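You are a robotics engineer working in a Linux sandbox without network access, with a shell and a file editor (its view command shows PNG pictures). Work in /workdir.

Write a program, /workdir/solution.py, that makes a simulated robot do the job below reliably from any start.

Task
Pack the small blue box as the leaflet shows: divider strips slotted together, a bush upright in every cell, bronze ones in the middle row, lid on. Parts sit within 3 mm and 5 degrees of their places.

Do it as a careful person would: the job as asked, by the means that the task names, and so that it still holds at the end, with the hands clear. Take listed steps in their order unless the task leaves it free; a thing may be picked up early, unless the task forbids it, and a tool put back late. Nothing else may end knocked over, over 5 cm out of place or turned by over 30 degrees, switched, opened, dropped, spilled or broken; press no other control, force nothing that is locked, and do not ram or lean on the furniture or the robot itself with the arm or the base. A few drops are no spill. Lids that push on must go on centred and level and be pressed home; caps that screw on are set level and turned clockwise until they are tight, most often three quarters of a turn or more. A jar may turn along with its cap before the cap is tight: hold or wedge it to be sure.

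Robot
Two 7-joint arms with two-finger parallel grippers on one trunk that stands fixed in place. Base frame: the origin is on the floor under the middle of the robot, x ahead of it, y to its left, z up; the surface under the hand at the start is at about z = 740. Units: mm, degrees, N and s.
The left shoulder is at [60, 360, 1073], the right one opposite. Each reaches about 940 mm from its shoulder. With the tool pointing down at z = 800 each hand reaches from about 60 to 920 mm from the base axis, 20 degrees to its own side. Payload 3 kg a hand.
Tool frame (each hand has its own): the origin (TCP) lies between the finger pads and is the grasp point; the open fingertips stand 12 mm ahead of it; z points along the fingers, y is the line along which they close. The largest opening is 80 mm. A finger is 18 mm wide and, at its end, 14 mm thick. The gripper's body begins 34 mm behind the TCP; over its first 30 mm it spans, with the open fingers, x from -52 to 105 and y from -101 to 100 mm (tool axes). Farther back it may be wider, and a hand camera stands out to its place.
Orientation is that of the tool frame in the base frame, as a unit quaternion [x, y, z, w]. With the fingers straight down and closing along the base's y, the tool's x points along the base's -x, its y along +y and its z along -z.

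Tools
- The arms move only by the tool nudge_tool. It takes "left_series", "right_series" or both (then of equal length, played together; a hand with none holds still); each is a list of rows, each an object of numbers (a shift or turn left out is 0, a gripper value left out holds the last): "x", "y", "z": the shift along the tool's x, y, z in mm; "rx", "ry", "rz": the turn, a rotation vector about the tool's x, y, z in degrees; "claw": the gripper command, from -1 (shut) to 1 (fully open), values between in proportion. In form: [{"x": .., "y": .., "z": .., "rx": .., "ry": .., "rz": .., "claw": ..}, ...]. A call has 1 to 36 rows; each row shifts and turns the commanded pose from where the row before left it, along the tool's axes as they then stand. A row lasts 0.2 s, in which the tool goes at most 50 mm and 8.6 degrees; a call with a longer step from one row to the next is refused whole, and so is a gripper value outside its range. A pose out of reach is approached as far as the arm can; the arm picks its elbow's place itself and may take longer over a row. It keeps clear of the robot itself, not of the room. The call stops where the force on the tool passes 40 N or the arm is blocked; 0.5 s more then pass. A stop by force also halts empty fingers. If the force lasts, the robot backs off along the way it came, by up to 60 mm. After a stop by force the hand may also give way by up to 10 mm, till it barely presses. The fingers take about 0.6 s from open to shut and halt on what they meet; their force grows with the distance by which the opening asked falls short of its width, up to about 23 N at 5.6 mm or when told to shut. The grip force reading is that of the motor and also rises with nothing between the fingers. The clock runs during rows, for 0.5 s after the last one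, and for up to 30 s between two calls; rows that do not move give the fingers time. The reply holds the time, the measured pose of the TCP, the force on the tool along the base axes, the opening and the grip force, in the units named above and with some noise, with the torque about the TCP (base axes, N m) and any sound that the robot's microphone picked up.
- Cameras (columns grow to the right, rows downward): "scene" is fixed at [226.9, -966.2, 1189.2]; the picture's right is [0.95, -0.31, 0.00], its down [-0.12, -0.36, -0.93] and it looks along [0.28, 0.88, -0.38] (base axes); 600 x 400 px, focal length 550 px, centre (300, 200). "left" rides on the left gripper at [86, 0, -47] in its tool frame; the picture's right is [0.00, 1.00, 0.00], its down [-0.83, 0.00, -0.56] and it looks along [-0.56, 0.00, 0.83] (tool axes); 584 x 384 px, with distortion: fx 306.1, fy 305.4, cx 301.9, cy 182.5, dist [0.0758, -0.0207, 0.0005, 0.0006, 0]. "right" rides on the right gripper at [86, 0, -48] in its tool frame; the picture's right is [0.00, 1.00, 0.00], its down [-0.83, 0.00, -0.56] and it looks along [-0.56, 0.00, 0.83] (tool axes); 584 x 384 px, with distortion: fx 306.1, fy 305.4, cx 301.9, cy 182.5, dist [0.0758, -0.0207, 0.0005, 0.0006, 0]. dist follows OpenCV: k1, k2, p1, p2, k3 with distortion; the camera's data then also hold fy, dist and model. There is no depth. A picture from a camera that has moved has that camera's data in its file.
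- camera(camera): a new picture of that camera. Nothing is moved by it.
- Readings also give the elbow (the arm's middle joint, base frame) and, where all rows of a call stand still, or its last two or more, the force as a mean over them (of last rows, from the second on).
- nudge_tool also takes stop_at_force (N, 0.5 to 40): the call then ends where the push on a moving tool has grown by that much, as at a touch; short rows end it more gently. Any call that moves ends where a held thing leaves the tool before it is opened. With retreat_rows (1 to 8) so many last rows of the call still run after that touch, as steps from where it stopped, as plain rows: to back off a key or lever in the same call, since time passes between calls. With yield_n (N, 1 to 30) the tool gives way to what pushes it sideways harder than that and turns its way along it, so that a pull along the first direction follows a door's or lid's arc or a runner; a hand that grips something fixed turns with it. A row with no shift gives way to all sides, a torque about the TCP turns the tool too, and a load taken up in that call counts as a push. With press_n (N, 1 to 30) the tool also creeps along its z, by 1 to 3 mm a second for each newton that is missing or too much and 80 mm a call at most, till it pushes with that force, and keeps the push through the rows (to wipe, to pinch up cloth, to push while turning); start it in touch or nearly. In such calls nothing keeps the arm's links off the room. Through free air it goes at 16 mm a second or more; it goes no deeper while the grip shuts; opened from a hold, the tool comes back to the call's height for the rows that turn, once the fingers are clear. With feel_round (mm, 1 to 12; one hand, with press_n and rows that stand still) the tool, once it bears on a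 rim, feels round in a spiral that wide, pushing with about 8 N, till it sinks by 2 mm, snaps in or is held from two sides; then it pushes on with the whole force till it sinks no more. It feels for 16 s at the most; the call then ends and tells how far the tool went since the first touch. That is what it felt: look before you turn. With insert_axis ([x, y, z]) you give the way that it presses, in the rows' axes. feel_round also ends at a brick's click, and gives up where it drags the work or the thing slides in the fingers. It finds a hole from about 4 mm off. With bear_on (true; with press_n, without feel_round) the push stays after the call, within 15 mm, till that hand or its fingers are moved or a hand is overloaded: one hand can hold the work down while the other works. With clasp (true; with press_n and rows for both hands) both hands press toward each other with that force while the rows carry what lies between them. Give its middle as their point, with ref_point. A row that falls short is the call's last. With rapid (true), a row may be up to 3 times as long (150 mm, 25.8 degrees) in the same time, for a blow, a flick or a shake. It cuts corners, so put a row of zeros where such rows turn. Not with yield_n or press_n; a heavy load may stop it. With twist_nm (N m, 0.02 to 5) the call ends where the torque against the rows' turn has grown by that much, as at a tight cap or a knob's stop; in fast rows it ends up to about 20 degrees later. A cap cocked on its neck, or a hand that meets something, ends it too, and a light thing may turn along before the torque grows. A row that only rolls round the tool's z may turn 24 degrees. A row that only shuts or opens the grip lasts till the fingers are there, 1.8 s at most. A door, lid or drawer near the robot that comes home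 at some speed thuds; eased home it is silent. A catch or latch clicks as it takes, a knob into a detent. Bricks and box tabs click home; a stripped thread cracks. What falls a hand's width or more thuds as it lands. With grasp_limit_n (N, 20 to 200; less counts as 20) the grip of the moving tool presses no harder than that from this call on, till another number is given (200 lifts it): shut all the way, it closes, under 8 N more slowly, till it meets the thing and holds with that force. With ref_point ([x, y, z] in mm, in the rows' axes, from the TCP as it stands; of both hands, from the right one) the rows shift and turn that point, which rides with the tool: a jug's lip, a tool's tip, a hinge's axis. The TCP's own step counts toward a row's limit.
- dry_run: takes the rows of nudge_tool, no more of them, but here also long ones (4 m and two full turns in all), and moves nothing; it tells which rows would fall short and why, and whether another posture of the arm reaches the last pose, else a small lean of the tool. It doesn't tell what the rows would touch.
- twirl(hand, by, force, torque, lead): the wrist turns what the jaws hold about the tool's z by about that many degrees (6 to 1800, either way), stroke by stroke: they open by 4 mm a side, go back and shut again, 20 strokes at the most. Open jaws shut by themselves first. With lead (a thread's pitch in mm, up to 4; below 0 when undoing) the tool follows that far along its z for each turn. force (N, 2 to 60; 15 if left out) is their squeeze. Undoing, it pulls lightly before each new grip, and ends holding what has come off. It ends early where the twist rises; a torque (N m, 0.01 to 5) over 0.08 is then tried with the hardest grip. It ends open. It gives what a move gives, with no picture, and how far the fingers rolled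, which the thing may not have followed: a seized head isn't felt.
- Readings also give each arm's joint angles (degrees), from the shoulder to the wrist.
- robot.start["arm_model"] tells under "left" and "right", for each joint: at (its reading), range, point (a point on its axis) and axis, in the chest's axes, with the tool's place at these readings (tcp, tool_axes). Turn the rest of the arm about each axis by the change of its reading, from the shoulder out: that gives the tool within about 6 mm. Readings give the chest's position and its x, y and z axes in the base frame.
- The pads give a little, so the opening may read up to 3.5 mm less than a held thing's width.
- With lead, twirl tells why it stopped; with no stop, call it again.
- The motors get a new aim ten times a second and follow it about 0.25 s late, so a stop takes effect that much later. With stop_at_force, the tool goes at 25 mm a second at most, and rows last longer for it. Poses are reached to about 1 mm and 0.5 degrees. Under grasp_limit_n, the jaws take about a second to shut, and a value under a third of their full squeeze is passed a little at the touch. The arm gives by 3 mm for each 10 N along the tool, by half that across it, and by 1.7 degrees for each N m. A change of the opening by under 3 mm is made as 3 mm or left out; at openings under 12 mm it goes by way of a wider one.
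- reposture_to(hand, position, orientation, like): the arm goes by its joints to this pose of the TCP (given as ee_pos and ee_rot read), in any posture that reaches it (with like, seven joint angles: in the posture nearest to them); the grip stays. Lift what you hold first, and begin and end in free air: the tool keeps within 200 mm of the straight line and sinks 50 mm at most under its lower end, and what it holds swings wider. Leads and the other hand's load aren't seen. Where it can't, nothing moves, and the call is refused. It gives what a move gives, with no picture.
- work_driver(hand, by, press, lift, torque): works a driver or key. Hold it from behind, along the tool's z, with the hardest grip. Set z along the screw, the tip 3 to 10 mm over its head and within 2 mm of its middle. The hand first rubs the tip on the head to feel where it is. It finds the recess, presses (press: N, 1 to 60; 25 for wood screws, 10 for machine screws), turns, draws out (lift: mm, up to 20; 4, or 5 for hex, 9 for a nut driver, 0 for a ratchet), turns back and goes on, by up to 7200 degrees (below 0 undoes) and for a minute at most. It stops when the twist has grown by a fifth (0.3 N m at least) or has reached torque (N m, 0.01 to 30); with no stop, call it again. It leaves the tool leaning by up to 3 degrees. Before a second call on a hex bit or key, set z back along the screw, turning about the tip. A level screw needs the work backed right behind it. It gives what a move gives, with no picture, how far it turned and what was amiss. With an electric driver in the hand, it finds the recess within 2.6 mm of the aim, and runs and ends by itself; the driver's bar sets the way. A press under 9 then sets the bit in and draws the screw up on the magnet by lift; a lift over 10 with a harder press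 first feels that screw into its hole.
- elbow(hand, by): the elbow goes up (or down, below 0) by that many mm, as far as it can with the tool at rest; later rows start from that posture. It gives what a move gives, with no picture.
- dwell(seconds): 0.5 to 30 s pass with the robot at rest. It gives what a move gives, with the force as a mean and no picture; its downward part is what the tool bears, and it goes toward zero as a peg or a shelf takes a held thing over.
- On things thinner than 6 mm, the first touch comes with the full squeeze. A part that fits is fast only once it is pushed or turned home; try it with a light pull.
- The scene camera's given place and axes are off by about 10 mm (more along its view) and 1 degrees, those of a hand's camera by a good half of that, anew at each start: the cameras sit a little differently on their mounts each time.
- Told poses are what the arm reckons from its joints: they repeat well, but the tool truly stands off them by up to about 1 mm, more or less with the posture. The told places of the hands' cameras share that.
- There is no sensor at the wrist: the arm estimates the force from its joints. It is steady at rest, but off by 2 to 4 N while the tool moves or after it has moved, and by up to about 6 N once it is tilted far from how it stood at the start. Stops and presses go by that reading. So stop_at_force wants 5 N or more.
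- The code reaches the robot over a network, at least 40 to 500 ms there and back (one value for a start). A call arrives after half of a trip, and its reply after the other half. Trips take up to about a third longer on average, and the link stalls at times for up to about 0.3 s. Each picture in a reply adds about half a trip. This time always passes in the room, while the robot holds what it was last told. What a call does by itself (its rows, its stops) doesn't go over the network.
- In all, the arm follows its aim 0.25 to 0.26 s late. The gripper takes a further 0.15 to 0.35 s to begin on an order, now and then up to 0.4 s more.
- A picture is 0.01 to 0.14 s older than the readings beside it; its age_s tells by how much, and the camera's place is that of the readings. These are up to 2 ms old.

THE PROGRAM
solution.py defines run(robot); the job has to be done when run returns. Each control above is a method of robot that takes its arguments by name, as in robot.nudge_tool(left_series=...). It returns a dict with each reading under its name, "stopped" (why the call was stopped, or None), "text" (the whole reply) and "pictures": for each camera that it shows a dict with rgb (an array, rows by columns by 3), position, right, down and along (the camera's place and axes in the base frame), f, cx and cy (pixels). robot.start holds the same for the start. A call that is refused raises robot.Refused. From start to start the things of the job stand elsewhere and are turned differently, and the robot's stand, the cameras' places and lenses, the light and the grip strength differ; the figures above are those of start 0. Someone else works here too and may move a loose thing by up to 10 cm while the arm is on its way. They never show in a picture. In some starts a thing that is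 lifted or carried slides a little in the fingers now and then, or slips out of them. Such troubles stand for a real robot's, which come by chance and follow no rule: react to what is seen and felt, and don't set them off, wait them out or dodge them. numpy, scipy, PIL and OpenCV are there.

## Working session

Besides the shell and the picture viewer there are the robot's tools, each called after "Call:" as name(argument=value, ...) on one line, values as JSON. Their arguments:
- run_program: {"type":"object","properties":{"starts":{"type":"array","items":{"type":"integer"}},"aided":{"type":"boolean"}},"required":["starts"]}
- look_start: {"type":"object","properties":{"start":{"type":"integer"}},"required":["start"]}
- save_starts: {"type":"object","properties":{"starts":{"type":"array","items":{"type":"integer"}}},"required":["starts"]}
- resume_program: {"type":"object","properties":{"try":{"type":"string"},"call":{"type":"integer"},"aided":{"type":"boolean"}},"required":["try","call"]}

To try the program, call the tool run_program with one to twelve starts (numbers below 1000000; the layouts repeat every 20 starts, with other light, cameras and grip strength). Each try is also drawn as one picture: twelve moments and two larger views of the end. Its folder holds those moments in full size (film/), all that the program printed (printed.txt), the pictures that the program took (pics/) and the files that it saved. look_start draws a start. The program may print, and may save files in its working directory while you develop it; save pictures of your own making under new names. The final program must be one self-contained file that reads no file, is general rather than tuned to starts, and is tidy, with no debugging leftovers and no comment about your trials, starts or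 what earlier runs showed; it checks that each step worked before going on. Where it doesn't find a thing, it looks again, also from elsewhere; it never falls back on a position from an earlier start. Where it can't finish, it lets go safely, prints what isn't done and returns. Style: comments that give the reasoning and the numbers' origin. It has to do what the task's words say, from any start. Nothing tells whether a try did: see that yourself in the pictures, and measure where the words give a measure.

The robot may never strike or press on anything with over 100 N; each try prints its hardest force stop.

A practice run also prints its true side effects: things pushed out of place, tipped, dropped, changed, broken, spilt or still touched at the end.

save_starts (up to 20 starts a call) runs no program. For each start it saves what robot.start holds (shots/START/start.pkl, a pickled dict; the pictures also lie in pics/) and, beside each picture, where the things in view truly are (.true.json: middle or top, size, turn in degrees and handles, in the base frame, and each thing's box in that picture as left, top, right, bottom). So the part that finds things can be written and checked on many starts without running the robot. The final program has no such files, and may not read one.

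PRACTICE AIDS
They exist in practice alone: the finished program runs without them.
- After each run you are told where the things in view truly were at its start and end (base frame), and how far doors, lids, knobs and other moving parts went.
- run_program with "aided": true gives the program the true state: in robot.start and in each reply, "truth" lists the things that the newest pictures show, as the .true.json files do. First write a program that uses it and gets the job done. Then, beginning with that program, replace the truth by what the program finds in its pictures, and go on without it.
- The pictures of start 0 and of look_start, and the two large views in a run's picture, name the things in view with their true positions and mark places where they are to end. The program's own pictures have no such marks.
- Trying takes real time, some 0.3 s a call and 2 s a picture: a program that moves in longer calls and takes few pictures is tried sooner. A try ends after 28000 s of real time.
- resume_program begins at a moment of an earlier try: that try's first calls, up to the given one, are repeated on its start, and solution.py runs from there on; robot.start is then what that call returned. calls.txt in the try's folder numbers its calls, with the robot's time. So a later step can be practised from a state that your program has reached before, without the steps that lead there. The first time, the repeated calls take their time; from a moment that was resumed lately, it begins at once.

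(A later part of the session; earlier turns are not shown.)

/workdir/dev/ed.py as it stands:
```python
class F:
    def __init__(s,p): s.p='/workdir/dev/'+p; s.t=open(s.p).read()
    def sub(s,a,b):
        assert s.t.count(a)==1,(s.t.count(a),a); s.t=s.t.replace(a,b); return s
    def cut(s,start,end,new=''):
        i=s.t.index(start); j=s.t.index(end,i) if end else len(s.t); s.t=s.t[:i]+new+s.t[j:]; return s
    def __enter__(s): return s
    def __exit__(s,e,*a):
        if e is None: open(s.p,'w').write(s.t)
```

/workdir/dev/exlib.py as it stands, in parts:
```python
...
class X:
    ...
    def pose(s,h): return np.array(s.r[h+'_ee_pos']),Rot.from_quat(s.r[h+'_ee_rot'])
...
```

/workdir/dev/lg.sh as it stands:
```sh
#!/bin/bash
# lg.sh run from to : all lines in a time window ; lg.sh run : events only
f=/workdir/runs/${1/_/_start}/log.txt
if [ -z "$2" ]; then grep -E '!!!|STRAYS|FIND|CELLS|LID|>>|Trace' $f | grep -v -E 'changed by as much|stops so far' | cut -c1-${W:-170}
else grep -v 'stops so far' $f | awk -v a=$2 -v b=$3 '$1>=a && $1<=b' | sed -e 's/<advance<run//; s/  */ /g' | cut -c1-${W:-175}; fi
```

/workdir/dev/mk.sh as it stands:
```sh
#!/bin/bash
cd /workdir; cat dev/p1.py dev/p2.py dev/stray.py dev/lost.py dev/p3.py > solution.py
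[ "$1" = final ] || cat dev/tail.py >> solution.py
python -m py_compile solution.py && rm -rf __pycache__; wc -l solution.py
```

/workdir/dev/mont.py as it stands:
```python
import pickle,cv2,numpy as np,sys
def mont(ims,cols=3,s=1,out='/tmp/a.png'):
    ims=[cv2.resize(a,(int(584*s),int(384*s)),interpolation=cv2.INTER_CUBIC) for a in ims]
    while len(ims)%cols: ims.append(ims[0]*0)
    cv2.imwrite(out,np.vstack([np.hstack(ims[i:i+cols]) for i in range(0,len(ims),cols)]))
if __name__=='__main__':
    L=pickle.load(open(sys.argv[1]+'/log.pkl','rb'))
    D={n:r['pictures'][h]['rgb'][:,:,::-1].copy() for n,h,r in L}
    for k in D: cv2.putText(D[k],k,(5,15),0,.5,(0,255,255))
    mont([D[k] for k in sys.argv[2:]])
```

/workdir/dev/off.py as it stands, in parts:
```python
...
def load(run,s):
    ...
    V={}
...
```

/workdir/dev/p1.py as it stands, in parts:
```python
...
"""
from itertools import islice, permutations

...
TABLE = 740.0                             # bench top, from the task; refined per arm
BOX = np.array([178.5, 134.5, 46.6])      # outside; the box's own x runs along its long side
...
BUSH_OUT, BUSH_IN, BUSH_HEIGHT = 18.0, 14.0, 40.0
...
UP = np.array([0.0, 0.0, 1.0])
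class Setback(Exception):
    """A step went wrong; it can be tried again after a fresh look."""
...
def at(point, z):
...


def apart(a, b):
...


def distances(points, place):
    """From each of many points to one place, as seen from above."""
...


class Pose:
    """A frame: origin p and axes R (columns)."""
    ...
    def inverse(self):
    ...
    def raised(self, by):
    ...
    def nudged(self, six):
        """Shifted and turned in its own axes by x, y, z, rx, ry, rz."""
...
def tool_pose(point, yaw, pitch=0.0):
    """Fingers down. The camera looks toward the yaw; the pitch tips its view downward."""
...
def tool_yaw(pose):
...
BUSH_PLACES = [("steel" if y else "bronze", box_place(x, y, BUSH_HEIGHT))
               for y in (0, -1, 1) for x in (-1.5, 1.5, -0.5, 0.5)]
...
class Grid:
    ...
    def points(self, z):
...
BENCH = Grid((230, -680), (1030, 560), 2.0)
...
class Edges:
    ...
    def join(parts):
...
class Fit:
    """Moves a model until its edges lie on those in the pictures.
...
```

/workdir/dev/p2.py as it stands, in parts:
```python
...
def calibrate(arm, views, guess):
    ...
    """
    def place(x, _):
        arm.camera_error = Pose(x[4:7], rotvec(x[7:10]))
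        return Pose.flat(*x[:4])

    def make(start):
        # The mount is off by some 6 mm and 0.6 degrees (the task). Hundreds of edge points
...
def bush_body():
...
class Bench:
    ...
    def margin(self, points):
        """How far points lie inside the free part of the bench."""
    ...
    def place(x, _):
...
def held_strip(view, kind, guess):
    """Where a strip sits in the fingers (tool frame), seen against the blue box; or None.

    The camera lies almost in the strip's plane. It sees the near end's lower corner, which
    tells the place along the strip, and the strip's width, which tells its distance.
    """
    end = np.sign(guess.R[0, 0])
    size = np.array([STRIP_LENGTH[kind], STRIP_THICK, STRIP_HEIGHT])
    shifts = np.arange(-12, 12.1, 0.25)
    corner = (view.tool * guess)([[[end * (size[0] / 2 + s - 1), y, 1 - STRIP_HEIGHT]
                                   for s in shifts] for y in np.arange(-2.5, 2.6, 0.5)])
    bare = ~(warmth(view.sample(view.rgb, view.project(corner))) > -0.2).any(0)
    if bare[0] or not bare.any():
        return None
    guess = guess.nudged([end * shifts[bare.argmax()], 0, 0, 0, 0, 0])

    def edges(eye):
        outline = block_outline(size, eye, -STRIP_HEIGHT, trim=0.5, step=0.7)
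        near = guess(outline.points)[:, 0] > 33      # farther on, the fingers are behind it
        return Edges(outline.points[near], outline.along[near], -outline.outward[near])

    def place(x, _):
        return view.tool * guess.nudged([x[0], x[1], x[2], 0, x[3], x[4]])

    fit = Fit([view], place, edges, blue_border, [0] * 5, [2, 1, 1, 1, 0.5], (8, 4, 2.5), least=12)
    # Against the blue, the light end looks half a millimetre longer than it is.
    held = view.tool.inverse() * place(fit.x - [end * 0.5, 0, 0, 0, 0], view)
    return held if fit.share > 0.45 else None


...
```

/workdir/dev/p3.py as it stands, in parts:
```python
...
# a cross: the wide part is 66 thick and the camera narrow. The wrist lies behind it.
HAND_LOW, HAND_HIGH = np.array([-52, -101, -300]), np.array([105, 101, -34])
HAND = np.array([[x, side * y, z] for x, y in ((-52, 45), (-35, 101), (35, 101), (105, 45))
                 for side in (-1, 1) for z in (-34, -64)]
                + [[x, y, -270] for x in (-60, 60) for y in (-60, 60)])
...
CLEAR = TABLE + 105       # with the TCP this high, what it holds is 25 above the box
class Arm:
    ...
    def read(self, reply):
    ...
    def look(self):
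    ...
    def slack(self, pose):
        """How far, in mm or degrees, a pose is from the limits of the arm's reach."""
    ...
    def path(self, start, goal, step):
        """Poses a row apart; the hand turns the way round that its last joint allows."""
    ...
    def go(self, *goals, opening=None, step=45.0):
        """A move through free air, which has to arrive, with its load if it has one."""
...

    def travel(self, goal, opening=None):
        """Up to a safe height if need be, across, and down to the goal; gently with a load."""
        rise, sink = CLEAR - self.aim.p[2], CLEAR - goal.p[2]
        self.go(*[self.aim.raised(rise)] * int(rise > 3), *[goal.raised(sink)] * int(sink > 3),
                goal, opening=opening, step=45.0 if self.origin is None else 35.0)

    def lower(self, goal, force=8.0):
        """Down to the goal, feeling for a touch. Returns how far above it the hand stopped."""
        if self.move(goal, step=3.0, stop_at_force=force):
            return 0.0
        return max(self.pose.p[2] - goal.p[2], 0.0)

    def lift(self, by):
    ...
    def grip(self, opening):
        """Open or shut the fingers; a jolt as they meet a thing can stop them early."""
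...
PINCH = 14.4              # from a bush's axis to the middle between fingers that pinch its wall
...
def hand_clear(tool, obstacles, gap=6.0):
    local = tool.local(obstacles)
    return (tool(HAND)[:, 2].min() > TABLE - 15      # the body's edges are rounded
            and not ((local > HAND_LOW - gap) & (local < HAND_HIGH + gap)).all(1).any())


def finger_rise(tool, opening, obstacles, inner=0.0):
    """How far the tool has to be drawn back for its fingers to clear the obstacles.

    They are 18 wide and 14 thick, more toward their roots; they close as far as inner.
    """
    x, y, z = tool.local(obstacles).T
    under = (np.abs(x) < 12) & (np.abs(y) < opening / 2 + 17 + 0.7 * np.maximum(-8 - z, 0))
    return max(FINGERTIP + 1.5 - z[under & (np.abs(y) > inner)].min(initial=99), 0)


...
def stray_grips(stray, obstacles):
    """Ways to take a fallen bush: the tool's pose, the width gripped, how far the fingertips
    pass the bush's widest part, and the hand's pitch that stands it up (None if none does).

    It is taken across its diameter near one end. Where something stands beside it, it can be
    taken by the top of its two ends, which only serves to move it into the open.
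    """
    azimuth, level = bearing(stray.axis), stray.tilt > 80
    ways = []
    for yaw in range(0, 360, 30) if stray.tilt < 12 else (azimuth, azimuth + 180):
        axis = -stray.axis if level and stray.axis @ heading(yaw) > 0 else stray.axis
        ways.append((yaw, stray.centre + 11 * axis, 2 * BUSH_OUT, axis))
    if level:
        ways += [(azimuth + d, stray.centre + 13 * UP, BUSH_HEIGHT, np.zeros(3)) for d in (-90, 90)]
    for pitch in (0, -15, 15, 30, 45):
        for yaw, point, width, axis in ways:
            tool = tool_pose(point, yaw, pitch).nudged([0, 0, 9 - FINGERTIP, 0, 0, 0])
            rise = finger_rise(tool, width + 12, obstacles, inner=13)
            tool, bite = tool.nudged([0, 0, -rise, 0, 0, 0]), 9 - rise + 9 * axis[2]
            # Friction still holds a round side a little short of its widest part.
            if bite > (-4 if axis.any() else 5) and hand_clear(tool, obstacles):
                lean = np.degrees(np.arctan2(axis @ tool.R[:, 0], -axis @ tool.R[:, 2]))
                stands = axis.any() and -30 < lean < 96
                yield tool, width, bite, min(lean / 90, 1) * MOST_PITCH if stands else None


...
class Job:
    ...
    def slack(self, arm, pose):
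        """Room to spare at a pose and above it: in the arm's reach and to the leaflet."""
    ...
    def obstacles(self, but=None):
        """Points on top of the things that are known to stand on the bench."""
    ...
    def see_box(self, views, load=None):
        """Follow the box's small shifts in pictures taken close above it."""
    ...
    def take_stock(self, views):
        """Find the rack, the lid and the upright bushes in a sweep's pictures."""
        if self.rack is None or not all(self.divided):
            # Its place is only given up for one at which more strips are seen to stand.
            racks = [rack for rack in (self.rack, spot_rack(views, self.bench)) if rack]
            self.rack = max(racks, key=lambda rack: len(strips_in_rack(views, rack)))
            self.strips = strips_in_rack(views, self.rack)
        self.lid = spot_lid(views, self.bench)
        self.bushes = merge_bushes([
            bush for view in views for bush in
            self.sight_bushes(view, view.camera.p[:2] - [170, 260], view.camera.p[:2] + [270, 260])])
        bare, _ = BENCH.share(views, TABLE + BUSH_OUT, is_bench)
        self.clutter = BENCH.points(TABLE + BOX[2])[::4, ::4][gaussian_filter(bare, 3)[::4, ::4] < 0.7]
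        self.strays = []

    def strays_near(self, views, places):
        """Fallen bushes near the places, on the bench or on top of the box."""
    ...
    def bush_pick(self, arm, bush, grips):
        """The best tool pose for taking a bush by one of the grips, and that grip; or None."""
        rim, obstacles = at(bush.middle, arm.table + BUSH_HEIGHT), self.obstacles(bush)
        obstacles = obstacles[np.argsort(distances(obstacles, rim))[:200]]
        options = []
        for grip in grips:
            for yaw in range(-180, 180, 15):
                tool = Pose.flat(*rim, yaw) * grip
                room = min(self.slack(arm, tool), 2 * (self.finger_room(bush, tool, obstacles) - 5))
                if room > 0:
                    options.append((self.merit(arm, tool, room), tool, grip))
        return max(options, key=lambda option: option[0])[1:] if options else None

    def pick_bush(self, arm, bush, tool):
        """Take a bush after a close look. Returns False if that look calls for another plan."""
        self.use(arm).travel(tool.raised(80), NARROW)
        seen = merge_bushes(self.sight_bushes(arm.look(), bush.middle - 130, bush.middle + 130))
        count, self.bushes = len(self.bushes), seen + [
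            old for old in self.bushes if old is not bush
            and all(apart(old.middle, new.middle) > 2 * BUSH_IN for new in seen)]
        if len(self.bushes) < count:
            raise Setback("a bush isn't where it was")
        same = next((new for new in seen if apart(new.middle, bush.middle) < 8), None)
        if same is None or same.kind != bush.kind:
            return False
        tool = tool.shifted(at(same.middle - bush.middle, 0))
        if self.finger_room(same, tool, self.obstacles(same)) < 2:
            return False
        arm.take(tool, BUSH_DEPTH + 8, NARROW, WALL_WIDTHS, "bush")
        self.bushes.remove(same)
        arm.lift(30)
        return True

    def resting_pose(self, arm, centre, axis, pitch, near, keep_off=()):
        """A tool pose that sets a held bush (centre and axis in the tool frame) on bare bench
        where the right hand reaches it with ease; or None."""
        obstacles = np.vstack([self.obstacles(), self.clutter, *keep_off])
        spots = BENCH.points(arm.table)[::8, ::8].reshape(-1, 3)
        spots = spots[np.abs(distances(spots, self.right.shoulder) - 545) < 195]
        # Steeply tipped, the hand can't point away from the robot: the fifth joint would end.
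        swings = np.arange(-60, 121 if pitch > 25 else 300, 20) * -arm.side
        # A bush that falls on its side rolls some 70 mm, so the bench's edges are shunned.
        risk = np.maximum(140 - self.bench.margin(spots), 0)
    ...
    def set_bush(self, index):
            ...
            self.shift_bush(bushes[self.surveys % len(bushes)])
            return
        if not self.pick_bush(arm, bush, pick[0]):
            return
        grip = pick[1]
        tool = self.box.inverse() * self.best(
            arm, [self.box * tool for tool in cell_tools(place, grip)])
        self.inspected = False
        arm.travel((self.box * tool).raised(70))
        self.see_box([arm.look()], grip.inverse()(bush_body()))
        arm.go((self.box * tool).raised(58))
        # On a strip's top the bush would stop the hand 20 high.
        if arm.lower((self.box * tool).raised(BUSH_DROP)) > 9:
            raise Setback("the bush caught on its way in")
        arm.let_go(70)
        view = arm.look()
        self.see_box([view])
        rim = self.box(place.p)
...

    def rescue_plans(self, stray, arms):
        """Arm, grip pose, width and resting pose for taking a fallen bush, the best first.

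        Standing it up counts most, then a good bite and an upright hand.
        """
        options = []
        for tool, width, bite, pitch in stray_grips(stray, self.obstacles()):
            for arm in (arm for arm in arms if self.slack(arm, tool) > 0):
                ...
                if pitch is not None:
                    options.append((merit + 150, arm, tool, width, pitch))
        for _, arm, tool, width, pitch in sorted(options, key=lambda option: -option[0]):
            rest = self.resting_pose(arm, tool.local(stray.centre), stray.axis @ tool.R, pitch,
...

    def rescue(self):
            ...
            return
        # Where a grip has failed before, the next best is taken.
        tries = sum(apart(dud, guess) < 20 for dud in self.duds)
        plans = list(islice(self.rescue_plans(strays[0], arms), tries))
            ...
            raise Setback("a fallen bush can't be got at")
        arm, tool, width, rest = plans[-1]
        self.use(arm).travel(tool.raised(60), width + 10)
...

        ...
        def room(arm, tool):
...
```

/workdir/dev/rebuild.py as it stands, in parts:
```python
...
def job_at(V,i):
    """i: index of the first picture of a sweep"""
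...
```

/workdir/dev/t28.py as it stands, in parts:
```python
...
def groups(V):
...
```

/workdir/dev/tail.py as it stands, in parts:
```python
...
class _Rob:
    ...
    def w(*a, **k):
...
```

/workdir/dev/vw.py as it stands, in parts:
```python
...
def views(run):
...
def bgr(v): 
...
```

```bash
cd /workdir; grep -E 'held_strip|calibrate|caught|L lower<set_strip|L set_strip|fit_strip' runs/022_start82/log.txt | sed -e 's/<advance<_adv1//; s/  */ /g; s/ F \[.*q/ q/' | cut -c1-170; python - <<'EOF'
import glob,re,numpy as np
print()
for f in sorted(glob.glob('runs/02[12]*/log.txt')):
    X=np.array([[float(v) for v in re.search(r' x \[([^\]]*)\]',l).group(1).split()] for l in open(f) if 'held_strip P' in l])
    print(f[5:-8],len(X),np.round(X.mean(0),1),np.round(X.std(0),1), sum('strip caught' in l for l in open(f)))
EOF
```

```text
 52.1 calibrate P[666.8 -36. 740.1] r[85.7 0. 0. ] x [666.8 -36. 740.1 85.7 0.7 -4.3 -5. 0.9 -0.1 -0.2] share 0.88 n 1917
 83.0 calibrate P[666.6 -36. 740. ] r[85.8 0. 0. ] x [666.6 -36. 740. 85.8 1.6 1.7 -6.8 0.2 -0.4 0.3] share 0.86 n 1796
 98.3 fit_strip P[647.6 215.1 778. ] r[-100.8 0. 0. ] x [0.2 0.2] share 0.96 n 260
 112.7 L set_strip 2 [689.7 -22.8 816.9] w 2.7 q [ 29 52 4 78 -4 51 -61] 
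 112.7 held_strip P[-15.5 0.6 -8.5] r[ 180. -0.9 -180. ] x [-0.8 0.6 0.5 0.9 0. ] share 0.86 n 160
 114.9 L set_strip 2 [689.8 -22.6 812.6] w 2.7 q [ 28 52 4 78 -3 50 -61] 
 119.3 L lower<set_strip<advance 17 [690.2 -23.2 767.9] w 2.7 q [ 30 57 2 76 -2 47 -62] 
 123.4 fit_strip P[689.2 -38.4 775.3] r[-94.2 0. 0. ] x [ 0.4 -0. ] share 1.00 n 272
 126.7 fit_strip P[677.3 209.3 778. ] r[-100.9 0. 0. ] x [0.5 0.1] share 0.96 n 260
 141.0 L set_strip 2 [646.8 -20.1 816.5] w 2.7 q [ 30 45 3 90 -4 45 -59] 
 141.0 held_strip P[-14.8 0.6 -8.5] r[ 180. -1.1 -180. ] x [-0.9 0.6 0.5 1.1 0. ] share 0.83 n 156
 143.2 L set_strip 2 [645.7 -20.7 812.4] w 2.7 q [ 29 45 4 91 -3 44 -60] 
 147.6 L lower<set_strip<advance 17 [645.6 -20.6 767.6] w 2.7 q [ 31 50 2 89 -2 41 -60] 
 153.5 fit_strip P[644.4 -35.8 775. ] r[-94.1 0. 0. ] x [0. 0.] share 0.99 n 269
 158.1 fit_strip P[559.4 232.2 778. ] r[-100.9 0. 0. ] x [0.4 0.1] share 0.83 n 207
 172.9 L set_strip 2 [667.2 -37.6 816.8] w 2.7 q [ 20 51 17 81 -17 50 -142] 
 172.9 held_strip P[-1.9 1.1 -8.7] r[ 179.4 -0.6 -180. ] x [-0.4 1.1 0.7 0.6 0.6] share 0.77 n 94
 175.1 L set_strip 2 [669.1 -36.3 813. ] w 2.7 q [ 20 52 17 80 -17 51 -143] 
 179.4 L lower<set_strip<advance 17 [668.8 -36.5 768.7] w 2.7 q [ 21 57 16 78 -18 47 -142] 
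 183.5 fit_strip P[666.6 -36.1 775.3] r[175.4 0. 0. ] x [ 0.7 -0. ] share 1.00 n 248
 187.6 fit_strip P[588.7 226.5 778. ] r[-100.9 0. 0. ] x [0.3 0.1] share 0.83 n 205
 202.7 L set_strip 2 [663. -79.8 818. ] w 2.7 q [ 23 56 18 73 -18 54 -140] 
 202.7 held_strip P[-1.8 1.1 -8.8] r[ 179.4 -0.5 -180. ] x [-0.2 1.1 0.8 0.5 0.6] share 0.73 n 89
 204.8 L set_strip 2 [665.3 -78.5 813.4] w 2.7 q [ 23 57 18 72 -18 55 -141] 
 207.4 L lower<set_strip<advance 17 [665.4 -78.7 799.8] w 2.7 q [ 23 58 18 71 -19 54 -141] STOP
 207.4 !!! Setback the strip caught on its way in
 301.4 fit_strip P[590.3 234.3 778. ] r[-100.7 0. 0. ] x [0. 0.3] share 0.85 n 211
 316.5 L set_strip 2 [662.7 -78.5 817.4] w 2.7 q [ 22 56 20 73 -21 54 -139] 
 316.5 held_strip P[-1.6 1.2 -8.9] r[ 179.3 -0.6 -180. ] x [-0.2 1.2 0.9 0.6 0.7] share 0.74 n 91
 318.7 L set_strip 2 [665.3 -77.3 813.4] w 2.7 q [ 22 57 20 72 -21 55 -140] 
 323.0 L lower<set_strip<advance 17 [665.1 -77.9 767.9] w 2.7 q [ 22 62 19 70 -22 52 -140] 
 327.2 fit_strip P[663.7 -77.6 775.9] r[174.5 0. 0. ] x [ 0.1 -0.3] share 1.00 n 248
 331.4 fit_strip P[619.5 228.7 778. ] r[-100.8 0. 0. ] x [-0.2 0.1] share 0.85 n 210
 346.4 L set_strip 2 [670.8 10.1 817. ] w 2.7 q [ 12 48 22 88 -22 48 -144] 
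 346.4 held_strip P[-2.2 1.3 -9.1] r[ 179.2 -0.6 -180. ] x [0.4 1.3 1.1 0.6 0.8] share 0.73 n 89
 348.6 L set_strip 2 [673.6 11.1 811.9] w 2.7 q [ 12 50 22 87 -22 48 -145] 
 351.1 L lower<set_strip<advance 17 [673.7 11.2 798.5] w 2.7 q [ 12 51 22 86 -22 48 -145] STOP
 351.1 !!! Setback the strip caught on its way in
 445.7 fit_strip P[619.7 228.7 778. ] r[-100.7 0. 0. ] x [0.2 0.1] share 0.87 n 216
 460.8 L set_strip 2 [671.6 10.6 816.6] w 2.7 q [ 9 50 25 87 -26 49 -142] 
 460.8 held_strip P[-2.4 1.5 -9.3] r[ 179. -0.8 -180. ] x [0.7 1.5 1.3 0.8 1. ] share 0.72 n 87
 463.0 L set_strip 2 [673.4 12.1 811.3] w 2.7 q [ 9 51 25 86 -26 50 -143] 
 465.4 L lower<set_strip<advance 17 [673.8 11.4 798.8] w 2.7 q [ 9 52 25 85 -26 49 -143] STOP
 465.4 !!! Setback the strip caught on its way in
 568.6 fit_strip P[619.2 228.8 778. ] r[-100.5 0. 0. ] x [-0.6 0.1] share 0.85 n 210
 583.4 L set_strip 2 [671.8 10.1 816.8] w 2.7 q [ 8 50 28 87 -28 50 -140] 
 583.4 held_strip P[-2. 1.4 -9.1] r[ 179.1 -0.4 -180. ] x [1. 1.4 1.1 0.4 0.9] share 0.70 n 87
 585.6 L set_strip 2 [673.9 11.7 811.7] w 2.7 q [ 7 51 28 86 -28 50 -142] 
 590.0 L lower<set_strip<advance 17 [674.6 11.5 768.9] w 2.7 q [ 9 56 26 85 -30 46 -141] 
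 594.1 fit_strip P[673.3 11.8 775. ] r[173.8 0. 0. ] x [ 0.3 -0. ] share 1.00 n 248

021_start66 5 [-0.3 -0.1  0.2  0.   0. ] [0.2 0.  0.1 0.1 0.1] 0
021_start67 2 [-0.9 -0.4  0.6  0.8  0. ] [0.  0.  0.  0.1 0. ] 0
021_start68 5 [ 0.2 -0.1  0.5  0.1  0. ] [0.3 0.  1.  0.5 0.1] 0
021_start69 5 [ 0.  -0.1 -0.   0.   0. ] [0.2 0.1 0.3 0.1 0. ] 0
021_start70 5 [-0.3  0.1  0.4  0.4  0.1] [0.  0.  0.4 0.1 0. ] 0
021_start71 5 [0.6 0.1 0.6 0.4 0.1] [0.2 0.  0.2 0.2 0. ] 0
021_start72 5 [ 0.3 -0.4  0.8  0.5 -0.2] [0.4 0.4 0.6 0.5 0.3] 0
021_start73 5 [-0.5  0.2  0.6  0.5 -0. ] [0.2 0.1 0.3 0.4 0.1] 0
021_start74 5 [ 0.3 -0.1 -0.4  0.   0.1] [0.1 0.1 0.6 0.2 0.2] 0
021_start75 5 [-0.5 -0.1  0.3  0.3  0. ] [0.3 0.  0.  0.1 0. ] 0
021_start76 5 [-0.1  0.3  0.2  0.3  0. ] [0.3 0.1 0.1 0.1 0. ] 0
021_start77 5 [-0.4  0.2 -0.1  0.1 -0.1] [0.2 0.  0.3 0.3 0.1] 0
022_start74 5 [ 0.2 -0.1 -0.1  0.2  0. ] [0.1 0.1 0.5 0.1 0.1] 0
022_start75 4 [-0.4 -0.   0.2  0.3  0. ] [0.3 0.  0.1 0.1 0. ] 0
022_start78 2 [-1.   0.6  0.6  0.9  0. ] [0.1 0.  0.  0.1 0. ] 0
022_start79 5 [-0.2  0.4  0.3  0.6 -0. ] [0.3 0.1 0.3 0.3 0.1] 0
022_start80 5 [ 0.4 -0.2  0.4  0.3 -0. ] [0.1 0.  0.2 0.3 0. ] 0
022_start81 5 [-0.3  0.3  0.3  0.3  0. ] [0.3 0.  0.1 0.2 0.1] 0
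022_start82 8 [-0.1  1.1  0.9  0.7  0.6] [0.6 0.3 0.3 0.2 0.4] 3
022_start83 5 [-0.2  0.2  0.6 -0.   0.2] [0.4 0.1 0.5 0.3 0.1] 0
```

```bash
cd /workdir; python dev/vw.py 022_82:33,34,56,57
```

```text
(no output)
```

View /tmp/a.png

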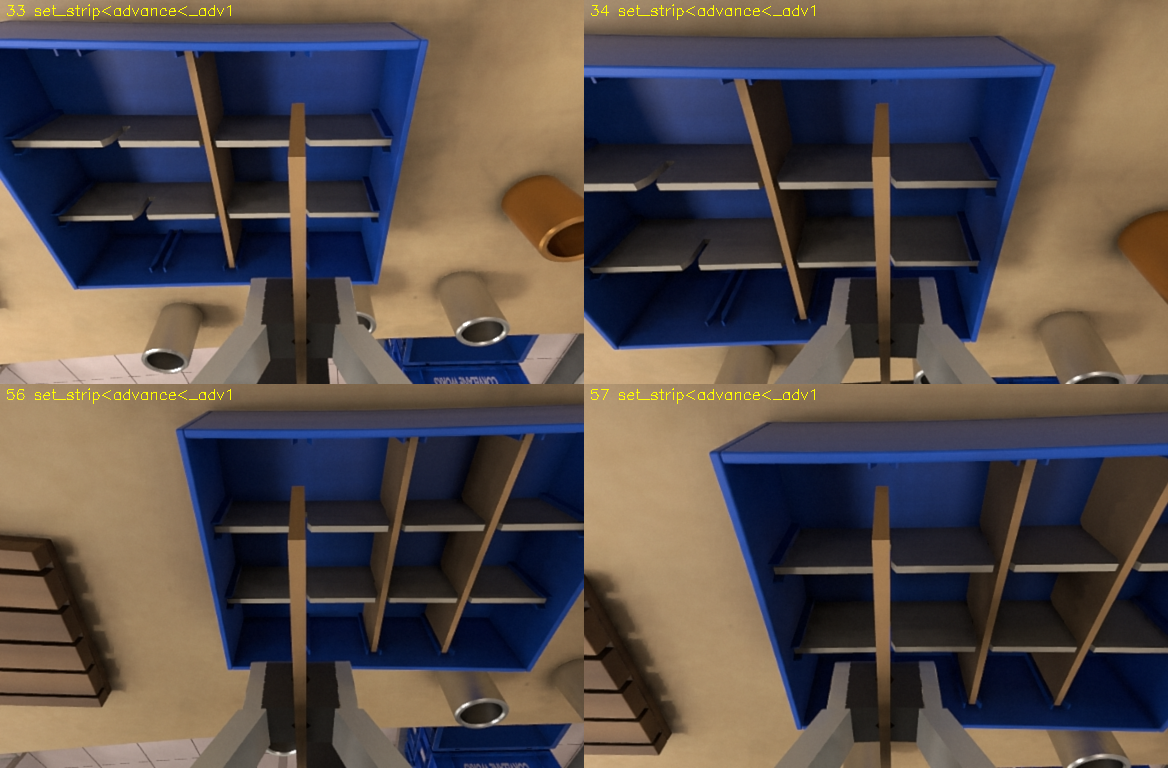

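```bash
cd /workdir; W=170 dev/lg.sh 022_83 | grep -v -E '>> stopped' | sed -n 3,50p
```

```text
 137.3 CELLS - - - - - - - - - - - -
 137.3 STRAYS 226 [(1.64, 680, -164, 758, 90), (1.64, 680, -164, 758, 90), (1.6, 680, -164, 758, 90)]
 168.9 STRAYS 9 [(1.63, 680, -163, 758, 89), (1.61, 680, -164, 758, 90), (1.59, 680, -163, 758, 89)]
 246.5 CELLS - - - - - - - - - - - -
 246.5 STRAYS 227 [(1.57, 617, -119, 758, 89), (1.57, 617, -119, 758, 89)]
 276.9 STRAYS 9 [(1.61, 617, -119, 758, 89), (1.61, 617, -119, 758, 89), (1.61, 617, -119, 758, 89)]
 349.1 CELLS - - - - - - - - - - - -
 451.8 CELLS - - - - - - - - - - - -
 610.5 CELLS - - - - - - - - - - - -
 650.6 !!! Setback TEST DROP bench
 698.4 CELLS b0.5 - - - - - - - - - - -
 768.7 !!! Setback TEST DROP box
 816.8 CELLS b0.8 b1.0 b1.1 - - - - - - - - -
 816.8 STRAYS 198 []
 816.8 STRAYS 63 [(1.45, 647, -111, 778, 89)]
 852.7 STRAYS 9 [(1.37, 649, -111, 779, 82)]
 852.7 !!! Setback a fallen bush can't be got at
 915.9 CELLS b0.8 b1.2 b1.2 - - - - - - - - -
 915.9 STRAYS 183 []
 915.9 STRAYS 63 [(1.34, 649, -111, 778, 88)]
 952.0 STRAYS 9 [(1.34, 649, -112, 778, 88), (1.32, 648, -112, 778, 89), (1.3, 648, -112, 778, 88)]
 952.0 !!! Setback a fallen bush can't be got at
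1005.0 CELLS b0.6 b1.0 b1.2 - - - - - - - - -
1005.0 STRAYS 205 [(1.31, 593, -546, 761, 61)]
1005.0 STRAYS 63 []
1043.4 STRAYS 9 []
1175.3 !!! Setback the bush caught on its way in
1236.1 CELLS b0.8 b1.1 b1.2 b1.3 s1.5 s0.6 s1.5 s0.9 - - - -
1236.1 STRAYS 151 []
1236.1 STRAYS 63 []
1278.1 !!! Setback the bush caught on its way in
1347.5 CELLS b0.8 b1.1 b1.2 b1.3 s1.6 s0.6 s1.4 s0.8 - - - -
1347.5 STRAYS 148 []
1347.5 STRAYS 63 []
1390.6 !!! Setback the bush caught on its way in
1452.6 CELLS b0.8 b0.9 b1.1 b1.3 s1.6 s0.5 s1.3 s0.7 - - - -
1452.6 STRAYS 155 []
1452.6 STRAYS 63 []
1490.9 !!! Setback the bush caught on its way in
1497.2 !!! Setback a part slipped out of the right hand
1545.3 CELLS b0.7 b1.0 b1.2 b1.4 s1.4 s0.5 s1.4 s0.7 - - - -
1545.3 STRAYS 139 []
1545.3 STRAYS 63 []
1587.0 !!! Setback the bush caught on its way in
1660.2 CELLS b0.8 b1.2 b1.2 b1.5 s1.6 s0.9 s1.3 s0.6 - - - -
1660.2 STRAYS 159 []
1660.2 STRAYS 63 []
1698.7 !!! Setback a part slipped out of the right hand
```

```bash
cd /workdir; grep -E 'LOOK' runs/022_start83/log.txt | awk '($1>830 && $1<856) || ($1>1160 && $1<1240)' | grep -v sweep | cut -c1-70; dev/lg.sh 022_83 1165 1180 | cut -c1-110; python - <<'EOF'
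exec(open('dev/vw.py').read())
V=views('022_start83')
I=[v for v in V if 840<v.t<853][:3]+[v for v in V if 1220<v.t<1237 and 'sweep' not in v.who][:3]
mont([bgr(v) for v in I],cols=3)
print([t for t in I[0].truth if 'bush' in t['name'] and apart(t['centre'],(648,-112))<20])
EOF
```

```text
 842.2 LOOK 160 right circle<rescue<advance
 845.5 LOOK 161 right circle<rescue<advance
 849.2 LOOK 162 right circle<rescue<advance
 852.7 LOOK 163 right circle<rescue<advance
1171.3 LOOK 220 right set_bush<advance<_adv1
1225.7 LOOK 233 right circle<measure_box<inspect
1229.0 LOOK 234 right circle<measure_box<inspect
1232.7 LOOK 235 right circle<measure_box<inspect
1236.1 LOOK 236 right circle<measure_box<inspect
1165.0 R grip<take<pick_bush 1 [ 826.4 -419.2 772.8] w 5.9 F [ 0.3 -0.7 0.4] q [-27 72 39 59 -43 62 -78] 
1166.5 R lift<pick_bush<set_bush 4 [ 826.1 -419.1 802.1] w 5.9 F [-1.2 1.1 -3.4] q [-28 69 40 61 -42 63 -78] 
1171.3 R travel<set_bush<advance 21 [ 656.9 -100.3 846.1] w 5.9 F [ 0.3 -0.6 -1.2] q [ -1 38 27 103 -24 44 79]
1171.3 LOOK 220 right set_bush<advance<_adv1
1171.3 fit_box P[686.1 -43.4 740. ] r[94.3 0. 0. ] x [686.1 -43.4 740. 94.3] share 0.85 n 132
1172.6 R set_bush<advance<_adv1 2 [ 656.6 -101.7 833.8] w 5.9 F [ 0.2 -0.3 -2.5] q [ -1 39 26 103 -25 43 80] 
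1175.3 R lower<set_bush<advance 17 [ 656.8 -100.9 812.1] w 5.9 F [-0.7 0. 0.5] q [ 0 42 25 103 -26 41 80] STOP
1175.3 >> stopped in row 10 (right hand): the force on the tool changed by as much as was asked; the commanded
1175.3 !!! Setback the bush caught on its way in
1176.7 R back_off<recover<run 4 [ 656.7 -101.8 844.8] w 5.9 F [-0.4 -0.4 -3.9] q [ -1 38 26 104 -24 44 79] 
[{'name': 'steel bush', 'centre': [648.0, -112.0, 777.0], 'size': [36.0, 36.0, 40.0], 'yaw': -81.0, 'tilt': 91, 'foot_top_z': [753.0, 802.0]}]
```

View /tmp/a.png

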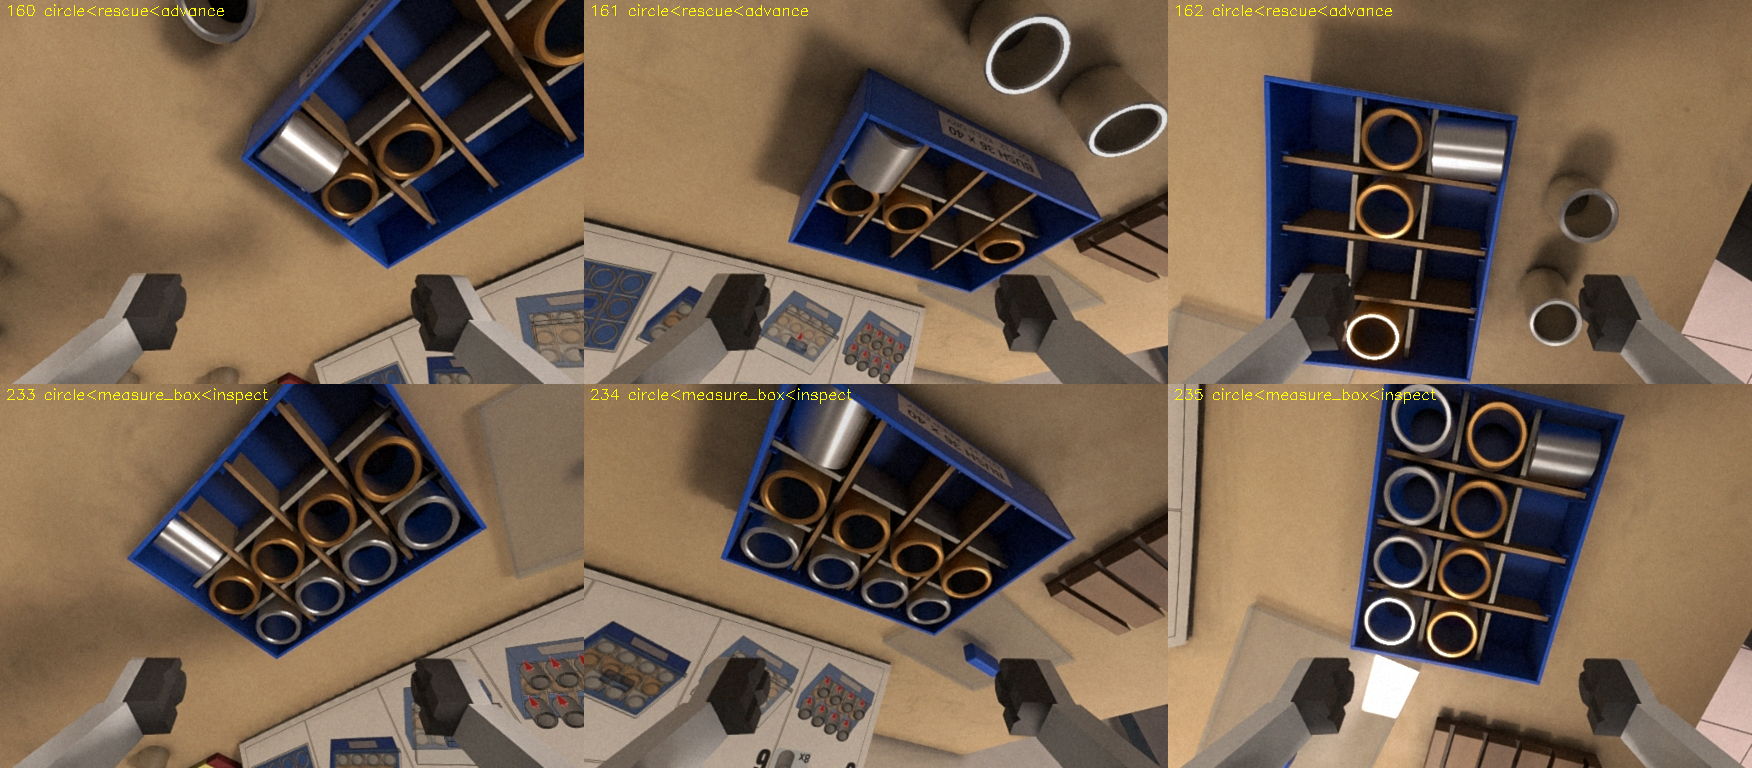

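```bash
cd /workdir; cat > /tmp/e1.py <<'EOF'
exec(open('/workdir/dev/ed.py').read())
with F('p2.py') as f:
    f.sub('''    def place(x, _):
        return view.tool * guess.nudged([x[0], x[1], x[2], 0, x[3], x[4]])

    fit = Fit([view], place, edges, blue_border, [0] * 5, [2, 1, 1, 1, 0.5], (8, 4, 2.5), least=12)
''','''    def place(x, _):
        return view.tool * guess.nudged([*x[:3], 0, x[3], 0])      # the pads keep it in their plane

    fit = Fit([view], place, edges, blue_border, [0] * 4, [2, 1, 1, 1], (8, 4, 2.5), least=12)
''')
    f.sub("[end * 0.5, 0, 0, 0, 0], view)","[end * 0.5, 0, 0, 0], view)")
with F('p3.py') as f:
    f.sub('''HAND_LOW, HAND_HIGH = np.array([-52, -101, -300]), np.array([105, 101, -34])
''','''HAND_BLOCKS = np.array([[[-52, -60, -300], [105, 60, -34]], [[-35, -101, -300], [35, 101, -34]]])
''')
    f.cut('''    return (tool(HAND)[:, 2].min() > TABLE - 15''','''

def finger_rise''','''    return tool(HAND)[:, 2].min() > TABLE - 5 and not any(
        ((local > low - gap) & (local < high + gap)).all(1).any() for low, high in HAND_BLOCKS)
''')
    f.sub('''        self.clutter = BENCH.points(TABLE + BOX[2])[::4, ::4][gaussian_filter(bare, 3)[::4, ::4] < 0.7]
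''','''        covered = (gaussian_filter(bare, 3) < 0.7) & (self.bench.margin(BENCH.xy) > 10)
        covered |= BENCH.xy[..., 0] > self.bench.back
        self.clutter = BENCH.points(TABLE + BUSH_HEIGHT)[::4, ::4][covered[::4, ::4]]
''')
    f.sub("if bite > (-4 if axis.any() else 5) and","if bite > (-4 if axis.any() else -1) and")
    f.sub('''        options = []
        for tool, width, bite, pitch in stray_grips(stray, self.obstacles()):
''','''        options, obstacles = [], self.obstacles()
        # Merely moving one that already lies in the open is the last resort.
        moving_helps = distances(obstacles, stray.centre).min() < 45 or not self.next_cell()
        for tool, width, bite, pitch in stray_grips(stray, obstacles):
''')
EOF
python /tmp/e1.py; grep -n "MOST_PITCH" dev/p3.py; python - <<'EOF'
exec(open('/workdir/dev/vw.py').read())
# lowest point of the hand for stand-up poses
for pitch in (55,62,66,70):
  for cx,cz in ((-11,3.2),(-11,8),(11,3)):
    axes=tool_pose([0,0,0],0,pitch).R; axis=np.array([1.,0,0]); centre=np.array([cx,0,cz])
    up=abs(axes[2]@axis); h=20*up+18*np.sqrt(1-up*up)
    t=Pose(h*UP-axes@centre,axes); print(pitch,cx,cz,t(HAND)[:,2].min().round(1), t.p)
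EOF
```

```text
219:MOST_PITCH = 62.0
323:                yield tool, width, bite, min(lean / 90, 1) * MOST_PITCH if stands else None
55 -11 3.2 14.5 [-3.69  0.   37.55]
55 -11 8 17.2 [ 0.24  0.   40.31]
55 11 3 -3.7 [ 8.77  0.   19.42]
62 -11 3.2 7.4 [-2.34  0.   37.32]
62 -11 8 9.6 [ 1.9   0.   39.58]
62 11 3 -12.1 [ 7.81  0.   17.81]
66 -11 3.2 3.3 [-1.55  0.   36.94]
66 -11 8 5.2 [ 2.83  0.   38.9 ]
66 11 3 -16.9 [ 7.21  0.   16.76]
70 -11 3.2 -0.9 [-0.76  0.   36.38]
70 -11 8 0.8 [ 3.76  0.   38.02]
70 11 3 -21.6 [ 6.58  0.   15.64]
```

```bash
cd /workdir; cat > /tmp/e1.py <<'EOF'
exec(open('/workdir/dev/ed.py').read())
with F('p3.py') as f:
    f.cut('''    def rescue_plans(''','''        for _, arm, tool, width, pitch in sorted(''','''    def rescue_plans(self, stray, arms, urgent):
        """Arm, grip pose, width and resting pose for taking a fallen bush, the best first.

        Standing it up counts most, then a good bite and an upright hand. Only where the matter
        is urgent will it do to move the bush as it lies.
        """
        options = []
        for tool, width, bite, pitch in stray_grips(stray, self.obstacles()):
            for arm in (arm for arm in arms if self.slack(arm, tool) > 0):
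                merit = (10 * min(bite, 6) - 1000 * tool.R[2, 2] - 30 * arms.index(arm)
                         + self.merit(arm, tool, self.slack(arm, tool)))
                if urgent:
                    options.append((merit, arm, tool, width, 0))
                if pitch is not None:
                    options.append((merit + 150, arm, tool, width, pitch))
''')
    f.cut('''        # Where a grip has failed before, the next best is taken.
''','''        arm, tool, width, rest = plans[-1]''','''        # One that lies in the open can wait until packing the others has made room.
        needed = BUSH_PLACES[self.cells.index(None)][0]
        urgent = (distances(self.obstacles(), guess).min() < 45
                  or all(bush.kind != needed for bush in self.bushes))
        # Where a grip has failed before, the next best is taken.
        tries = sum(apart(dud, guess) < 20 for dud in self.duds)
        plans = list(islice(self.rescue_plans(strays[0], arms, urgent), tries))
        if not plans:
            if urgent:
                raise Setback("a fallen bush can't be got at")
            self.duds.pop()
            return
''')
EOF
python /tmp/e1.py; cat > /tmp/t.py <<'EOF'
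exec(open('dev/rebuild.py').read())
for run in ('022_start81','022_start74','022_start79','022_start75'):
    V=views(run); done=0
    for v in V:
        if v.who.startswith('circle<rescue') and not V[v.i-1].who.startswith('circle<rescue') and done<3:
            i=max(w.i for w in V[:v.i] if w.who.startswith('sweep'))-11
            try: job,sw,near=job_at(V,i)
            except Exception as e: print(e); continue
            vs=[w for w in V[v.i:v.i+4] if w.who.startswith('circle<rescue')]
            T=[t for w in vs for t in w.truth if 'bush' in t['name'] and 20<t['tilt']<160]
            if not T: continue
            S=job.strays_near(vs,[np.array(T[0]['centre'])])
            if not S: continue
            done+=1; t0=time.time()
            p=next(job.rescue_plans(S[0],[job.right,job.left],True),None)
            print(run,v.t,S[0].centre,len(job.bushes),p and (p[0].name,p[2],p[3].p,round(np.degrees(np.arccos(-p[3].R[2,2]))),round(tool_yaw(p[3]))),round(time.time()-t0,1),flush=True)
EOF
timeout 570 python /tmp/t.py
```

```text
022_start81 403.6 [ 443.31 -283.05  758.03] 10 ('right', 36.0, array([ 565.5 , -502.02,  777.45]), 53, -76) 0.9
022_start81 514.9 [ 550.05 -343.57  757.52] 10 ('right', 36.0, array([ 487.47, -313.99,  777.26]), 61, -234) 0.1
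022_start81 624.9 [ 597.77 -215.3   757.77] 10 ('right', 36.0, array([ 693.01, -437.66,  777.23]), 62, -67) 0.2
022_start74 432.5 [ 734.19 -167.82  757.78] 11 ('right', 36.0, array([ 611.99, -409.41,  777.27]), 61, 35) 0.1
022_start79 466.2 [ 514.64 -387.46  758.58] 10 ('right', 36.0, array([ 532.22, -297.96,  777.25]), 62, 48) 0.0
022_start79 743.9 [623.94 105.24 782.84] 8 ('right', 36.0, array([485.52, 105.54, 781.26]), 36, -253) 0.1
022_start79 1003.1 [673.59 -94.08 758.47] 6 ('right', 36.0, array([487.92, -25.72, 777.24]), 62, -222) 0.2
022_start75 457.3 [ 569.74 -438.95  757.81] 10 ('right', 40.0, array([ 694.  , -408.  ,  774.47]), 0, -4) 0.0
022_start75 587.8 [ 703.04 -417.08  758.32] 10 ('right', 36.0, array([ 773.77, -554.56,  777.24]), 62, 85) 0.2
022_start75 708.2 [ 711.02 -487.06  758.07] 10 ('right', 36.0, array([584.42,  71.1 , 777.24]), 62, -200) 0.3
```

```bash
cd /workdir; cat > /tmp/t.py <<'EOF'
import glob,re,pickle
for f in sorted(glob.glob('runs/02[12]*/log.txt')):
    L=[l for l in open(f).read().split('\n') if 'stops so far' not in l]
    for i,l in enumerate(L):
        if 'Setback a part slipped' in l:
            pos=re.search(r'\[([^\]]*)\]',L[i-2]).group(1); who=L[i-2].split()[2]; n=L[i-2].split()[3]; row=re.search(r'row (\d+)',L[i-1]); 
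            nxt=L[i+1:]
            st=next((k for k,x in enumerate(nxt) if 'STOCK' in x),None)
            o='?'
            if st is not None:
                s=[x for x in nxt[st+1:st+3] if 'STRAYS' in x]
                o=' | '.join(x.split('STRAYS')[1][4:33] for x in s) or 'upright'
            box=[x for x in L[:i] if 'fit_box P' in x or 'calibrate P' in x][-1]
            if f[5:8]=='022' or o!='upright': print(f[5:-8],l.split()[0],who[:22],row and row.group(1),'/',n,pos,'box',re.search(r'P\[([^\]]*)\] r\[ *(\S+)',box).groups(),'->',o)
EOF
python /tmp/t.py
```

```text
021_start66 502.4 travel<set_bush<advanc 7 / 16  625.4 -131.7  845.8 box ('688.8  -1.  740.3', '92.8') ->  [(1.57, 561, -142, 757, 88)] | []
021_start75 723.1 travel<set_bush<advanc 5 / 16 597.4 -98.  845.2 box ('689.3 -15.5 740. ', '45.9') ->  [(1.55, 563, -68, 758, 90),  | []
021_start75 828.5 travel<set_down<rescue 5 / 5 517.7  -8.1 809.3 box ('689.5 -15.5 740.2', '45.8') ->  [] | []
022_start74 345.1 travel<set_bush<advanc 5 / 19  749.3 -142.   845.6 box ('574.1  45.6 739.8', '16.7') ->  [(1.76, 734, -168, 758, 90), | []
022_start74 1324.4 lift<pick_bush<set_bus 4 / 4  748.3 -359.9  803.6 box ('574.1  45.7 739.8', '16.7') ->  [(1.54, 598, -136, 757, 89), | []
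022_start75 827.1 lift<pick_bush<set_bus 4 / 4  687.1 -245.3  803.4 box ('689.3 -16.8 740.3', '45.7') -> upright
022_start75 1257.4 travel<_adv2<run 12 / 12  649.6 -180.7  842.9 box ('689.8 -16.4 740.1', '46.') -> upright
022_start78 313.6 travel<_adv2<run 3 / 9  617.3 -431.6  844.5 box ('698.9  -1.1 740.5', '122.6') -> upright
022_start78 611.1 travel<set_bush<advanc 4 / 14  668.7 -297.8  845.5 box ('699.1  -1.  740.2', '122.5') -> upright
022_start78 795.7 travel<_adv2<run 10 / 15  781.3 -215.1  842.8 box ('698.9  -1.1 739.8', '122.5') ->  [(1.6, 766, -243, 759, 90),  | []
022_start78 993.6 travel<set_bush<advanc 9 / 14  707.6 -129.4  846.1 box ('699.   -1.4 740.6', '122.5') ->  [(1.6, 797, -144, 758, 90),  | []
022_start79 917.0 travel<set_bush<advanc 8 / 14 634.3   5.3 845.4 box ('620.3  82.4 740.5', '76.') ->  [(1.57, 673, -93, 759, 86),  | []
022_start79 1179.5 travel<set_bush<advanc 10 / 27 493.7 -49.7 845.5 box ('620.3  82.9 740.8', '76.') -> upright
022_start80 771.1 lift<pick_bush<set_bus 4 / 4 383.4 -51.8 802.4 box ('540.9  18.2 739.9', '91.') -> upright
022_start80 909.5 travel<_adv2<run 7 / 16  445.9 -290.9  845.  box ('540.8  18.3 739.7', '91.') -> upright
022_start82 632.3 travel<set_bush<advanc 5 / 20  745.  -187.6  845.5 box ('669.  -31.5 740.4', '83.8') ->  [(1.75, 749, -182, 757, 90), | []
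022_start82 758.0 travel<rescue<advance 11 / 31  732.9 -267.1  853.  box ('668.8 -31.5 740. ', '83.8') -> upright
022_start82 870.7 travel<_adv2<run 5 / 14  556.3 -130.6  847.5 box ('668.7 -31.6 740.5', '83.8') ->  [(1.57, 484, -63, 758, 90),  | []
022_start82 989.4 lift<rescue<advance 5 / 5 492.4 -69.7 811.6 box ('668.9 -31.4 740.3', '83.8') ->  [(1.62, 504, -55, 758, 90),  | []
022_start83 87.4 travel<set_down<shift_ 5 / 10  622.  -115.5  845.3 box (' 789.8 -103.1  740.2', '94.1') ->  [(1.64, 680, -164, 758, 90),
022_start83 1497.2 travel<set_down<back_o 21 / 21  826.3 -417.8  808.3 box ('686.2 -43.4 740.2', '94.4') ->  [] | []
022_start83 1698.7 travel<set_bush<advanc 15 / 21  715.8 -212.1  846.2 box ('686.3 -43.4 739.9', '94.3') ->  [] | []
```

```bash
cd /workdir; cat > /tmp/e1.py <<'EOF'
exec(open('/workdir/dev/ed.py').read())
with F('p1.py') as f:
    f.sub("from itertools import islice, permutations","from itertools import islice, permutations, takewhile")
with F('p3.py') as f:
    f.cut('''    def travel(self''','''    def lower(self''','''    def travel(self, goal, opening=None, via=None):
        """Up to a safe height (from via, if given), across, and down; gently with a load."""
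        start = via or self.aim
        rise, sink = CLEAR - start.p[2], CLEAR - goal.p[2]
        corners = (via, rise > 3 and start.raised(rise), sink > 3 and goal.raised(sink), goal)
        self.go(*filter(None, corners), opening=opening, step=35.0 if self.origin else 45.0)

''')
    f.sub('''        self.bushes.remove(same)
        arm.lift(30)
        return True
''','''        self.bushes.remove(same)
        self.clutter = self.clutter[distances(self.clutter, same.middle) > 2.5 * BUSH_OUT]
        arm.lift(30)
        return True

    def carry(self, arm, goal):
        """Take a bush there, rising only where something is in the way: the shorter its fall
        if it slips out, the likelier it is to land upright."""
        obstacles = np.vstack([self.obstacles(), self.clutter])
        way = arm.path(arm.aim, Pose(at(goal.p, arm.aim.p[2]), goal.R), 10.0)
        free = takewhile(lambda pose: distances(obstacles, pose.p).min() > PINCH + BUSH_OUT + 15, way)
        arm.travel(goal, via=[None, *free][-1])
''')
    f.sub('''        arm.travel((self.box * tool).raised(70))
        self.see_box([arm.look()], grip.inverse()(bush_body()))''','''        self.carry(arm, (self.box * tool).raised(70))
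        self.see_box([arm.look()], grip.inverse()(bush_body()))''')
EOF
python /tmp/e1.py; dev/mk.sh
```

```text
2339 solution.py
```

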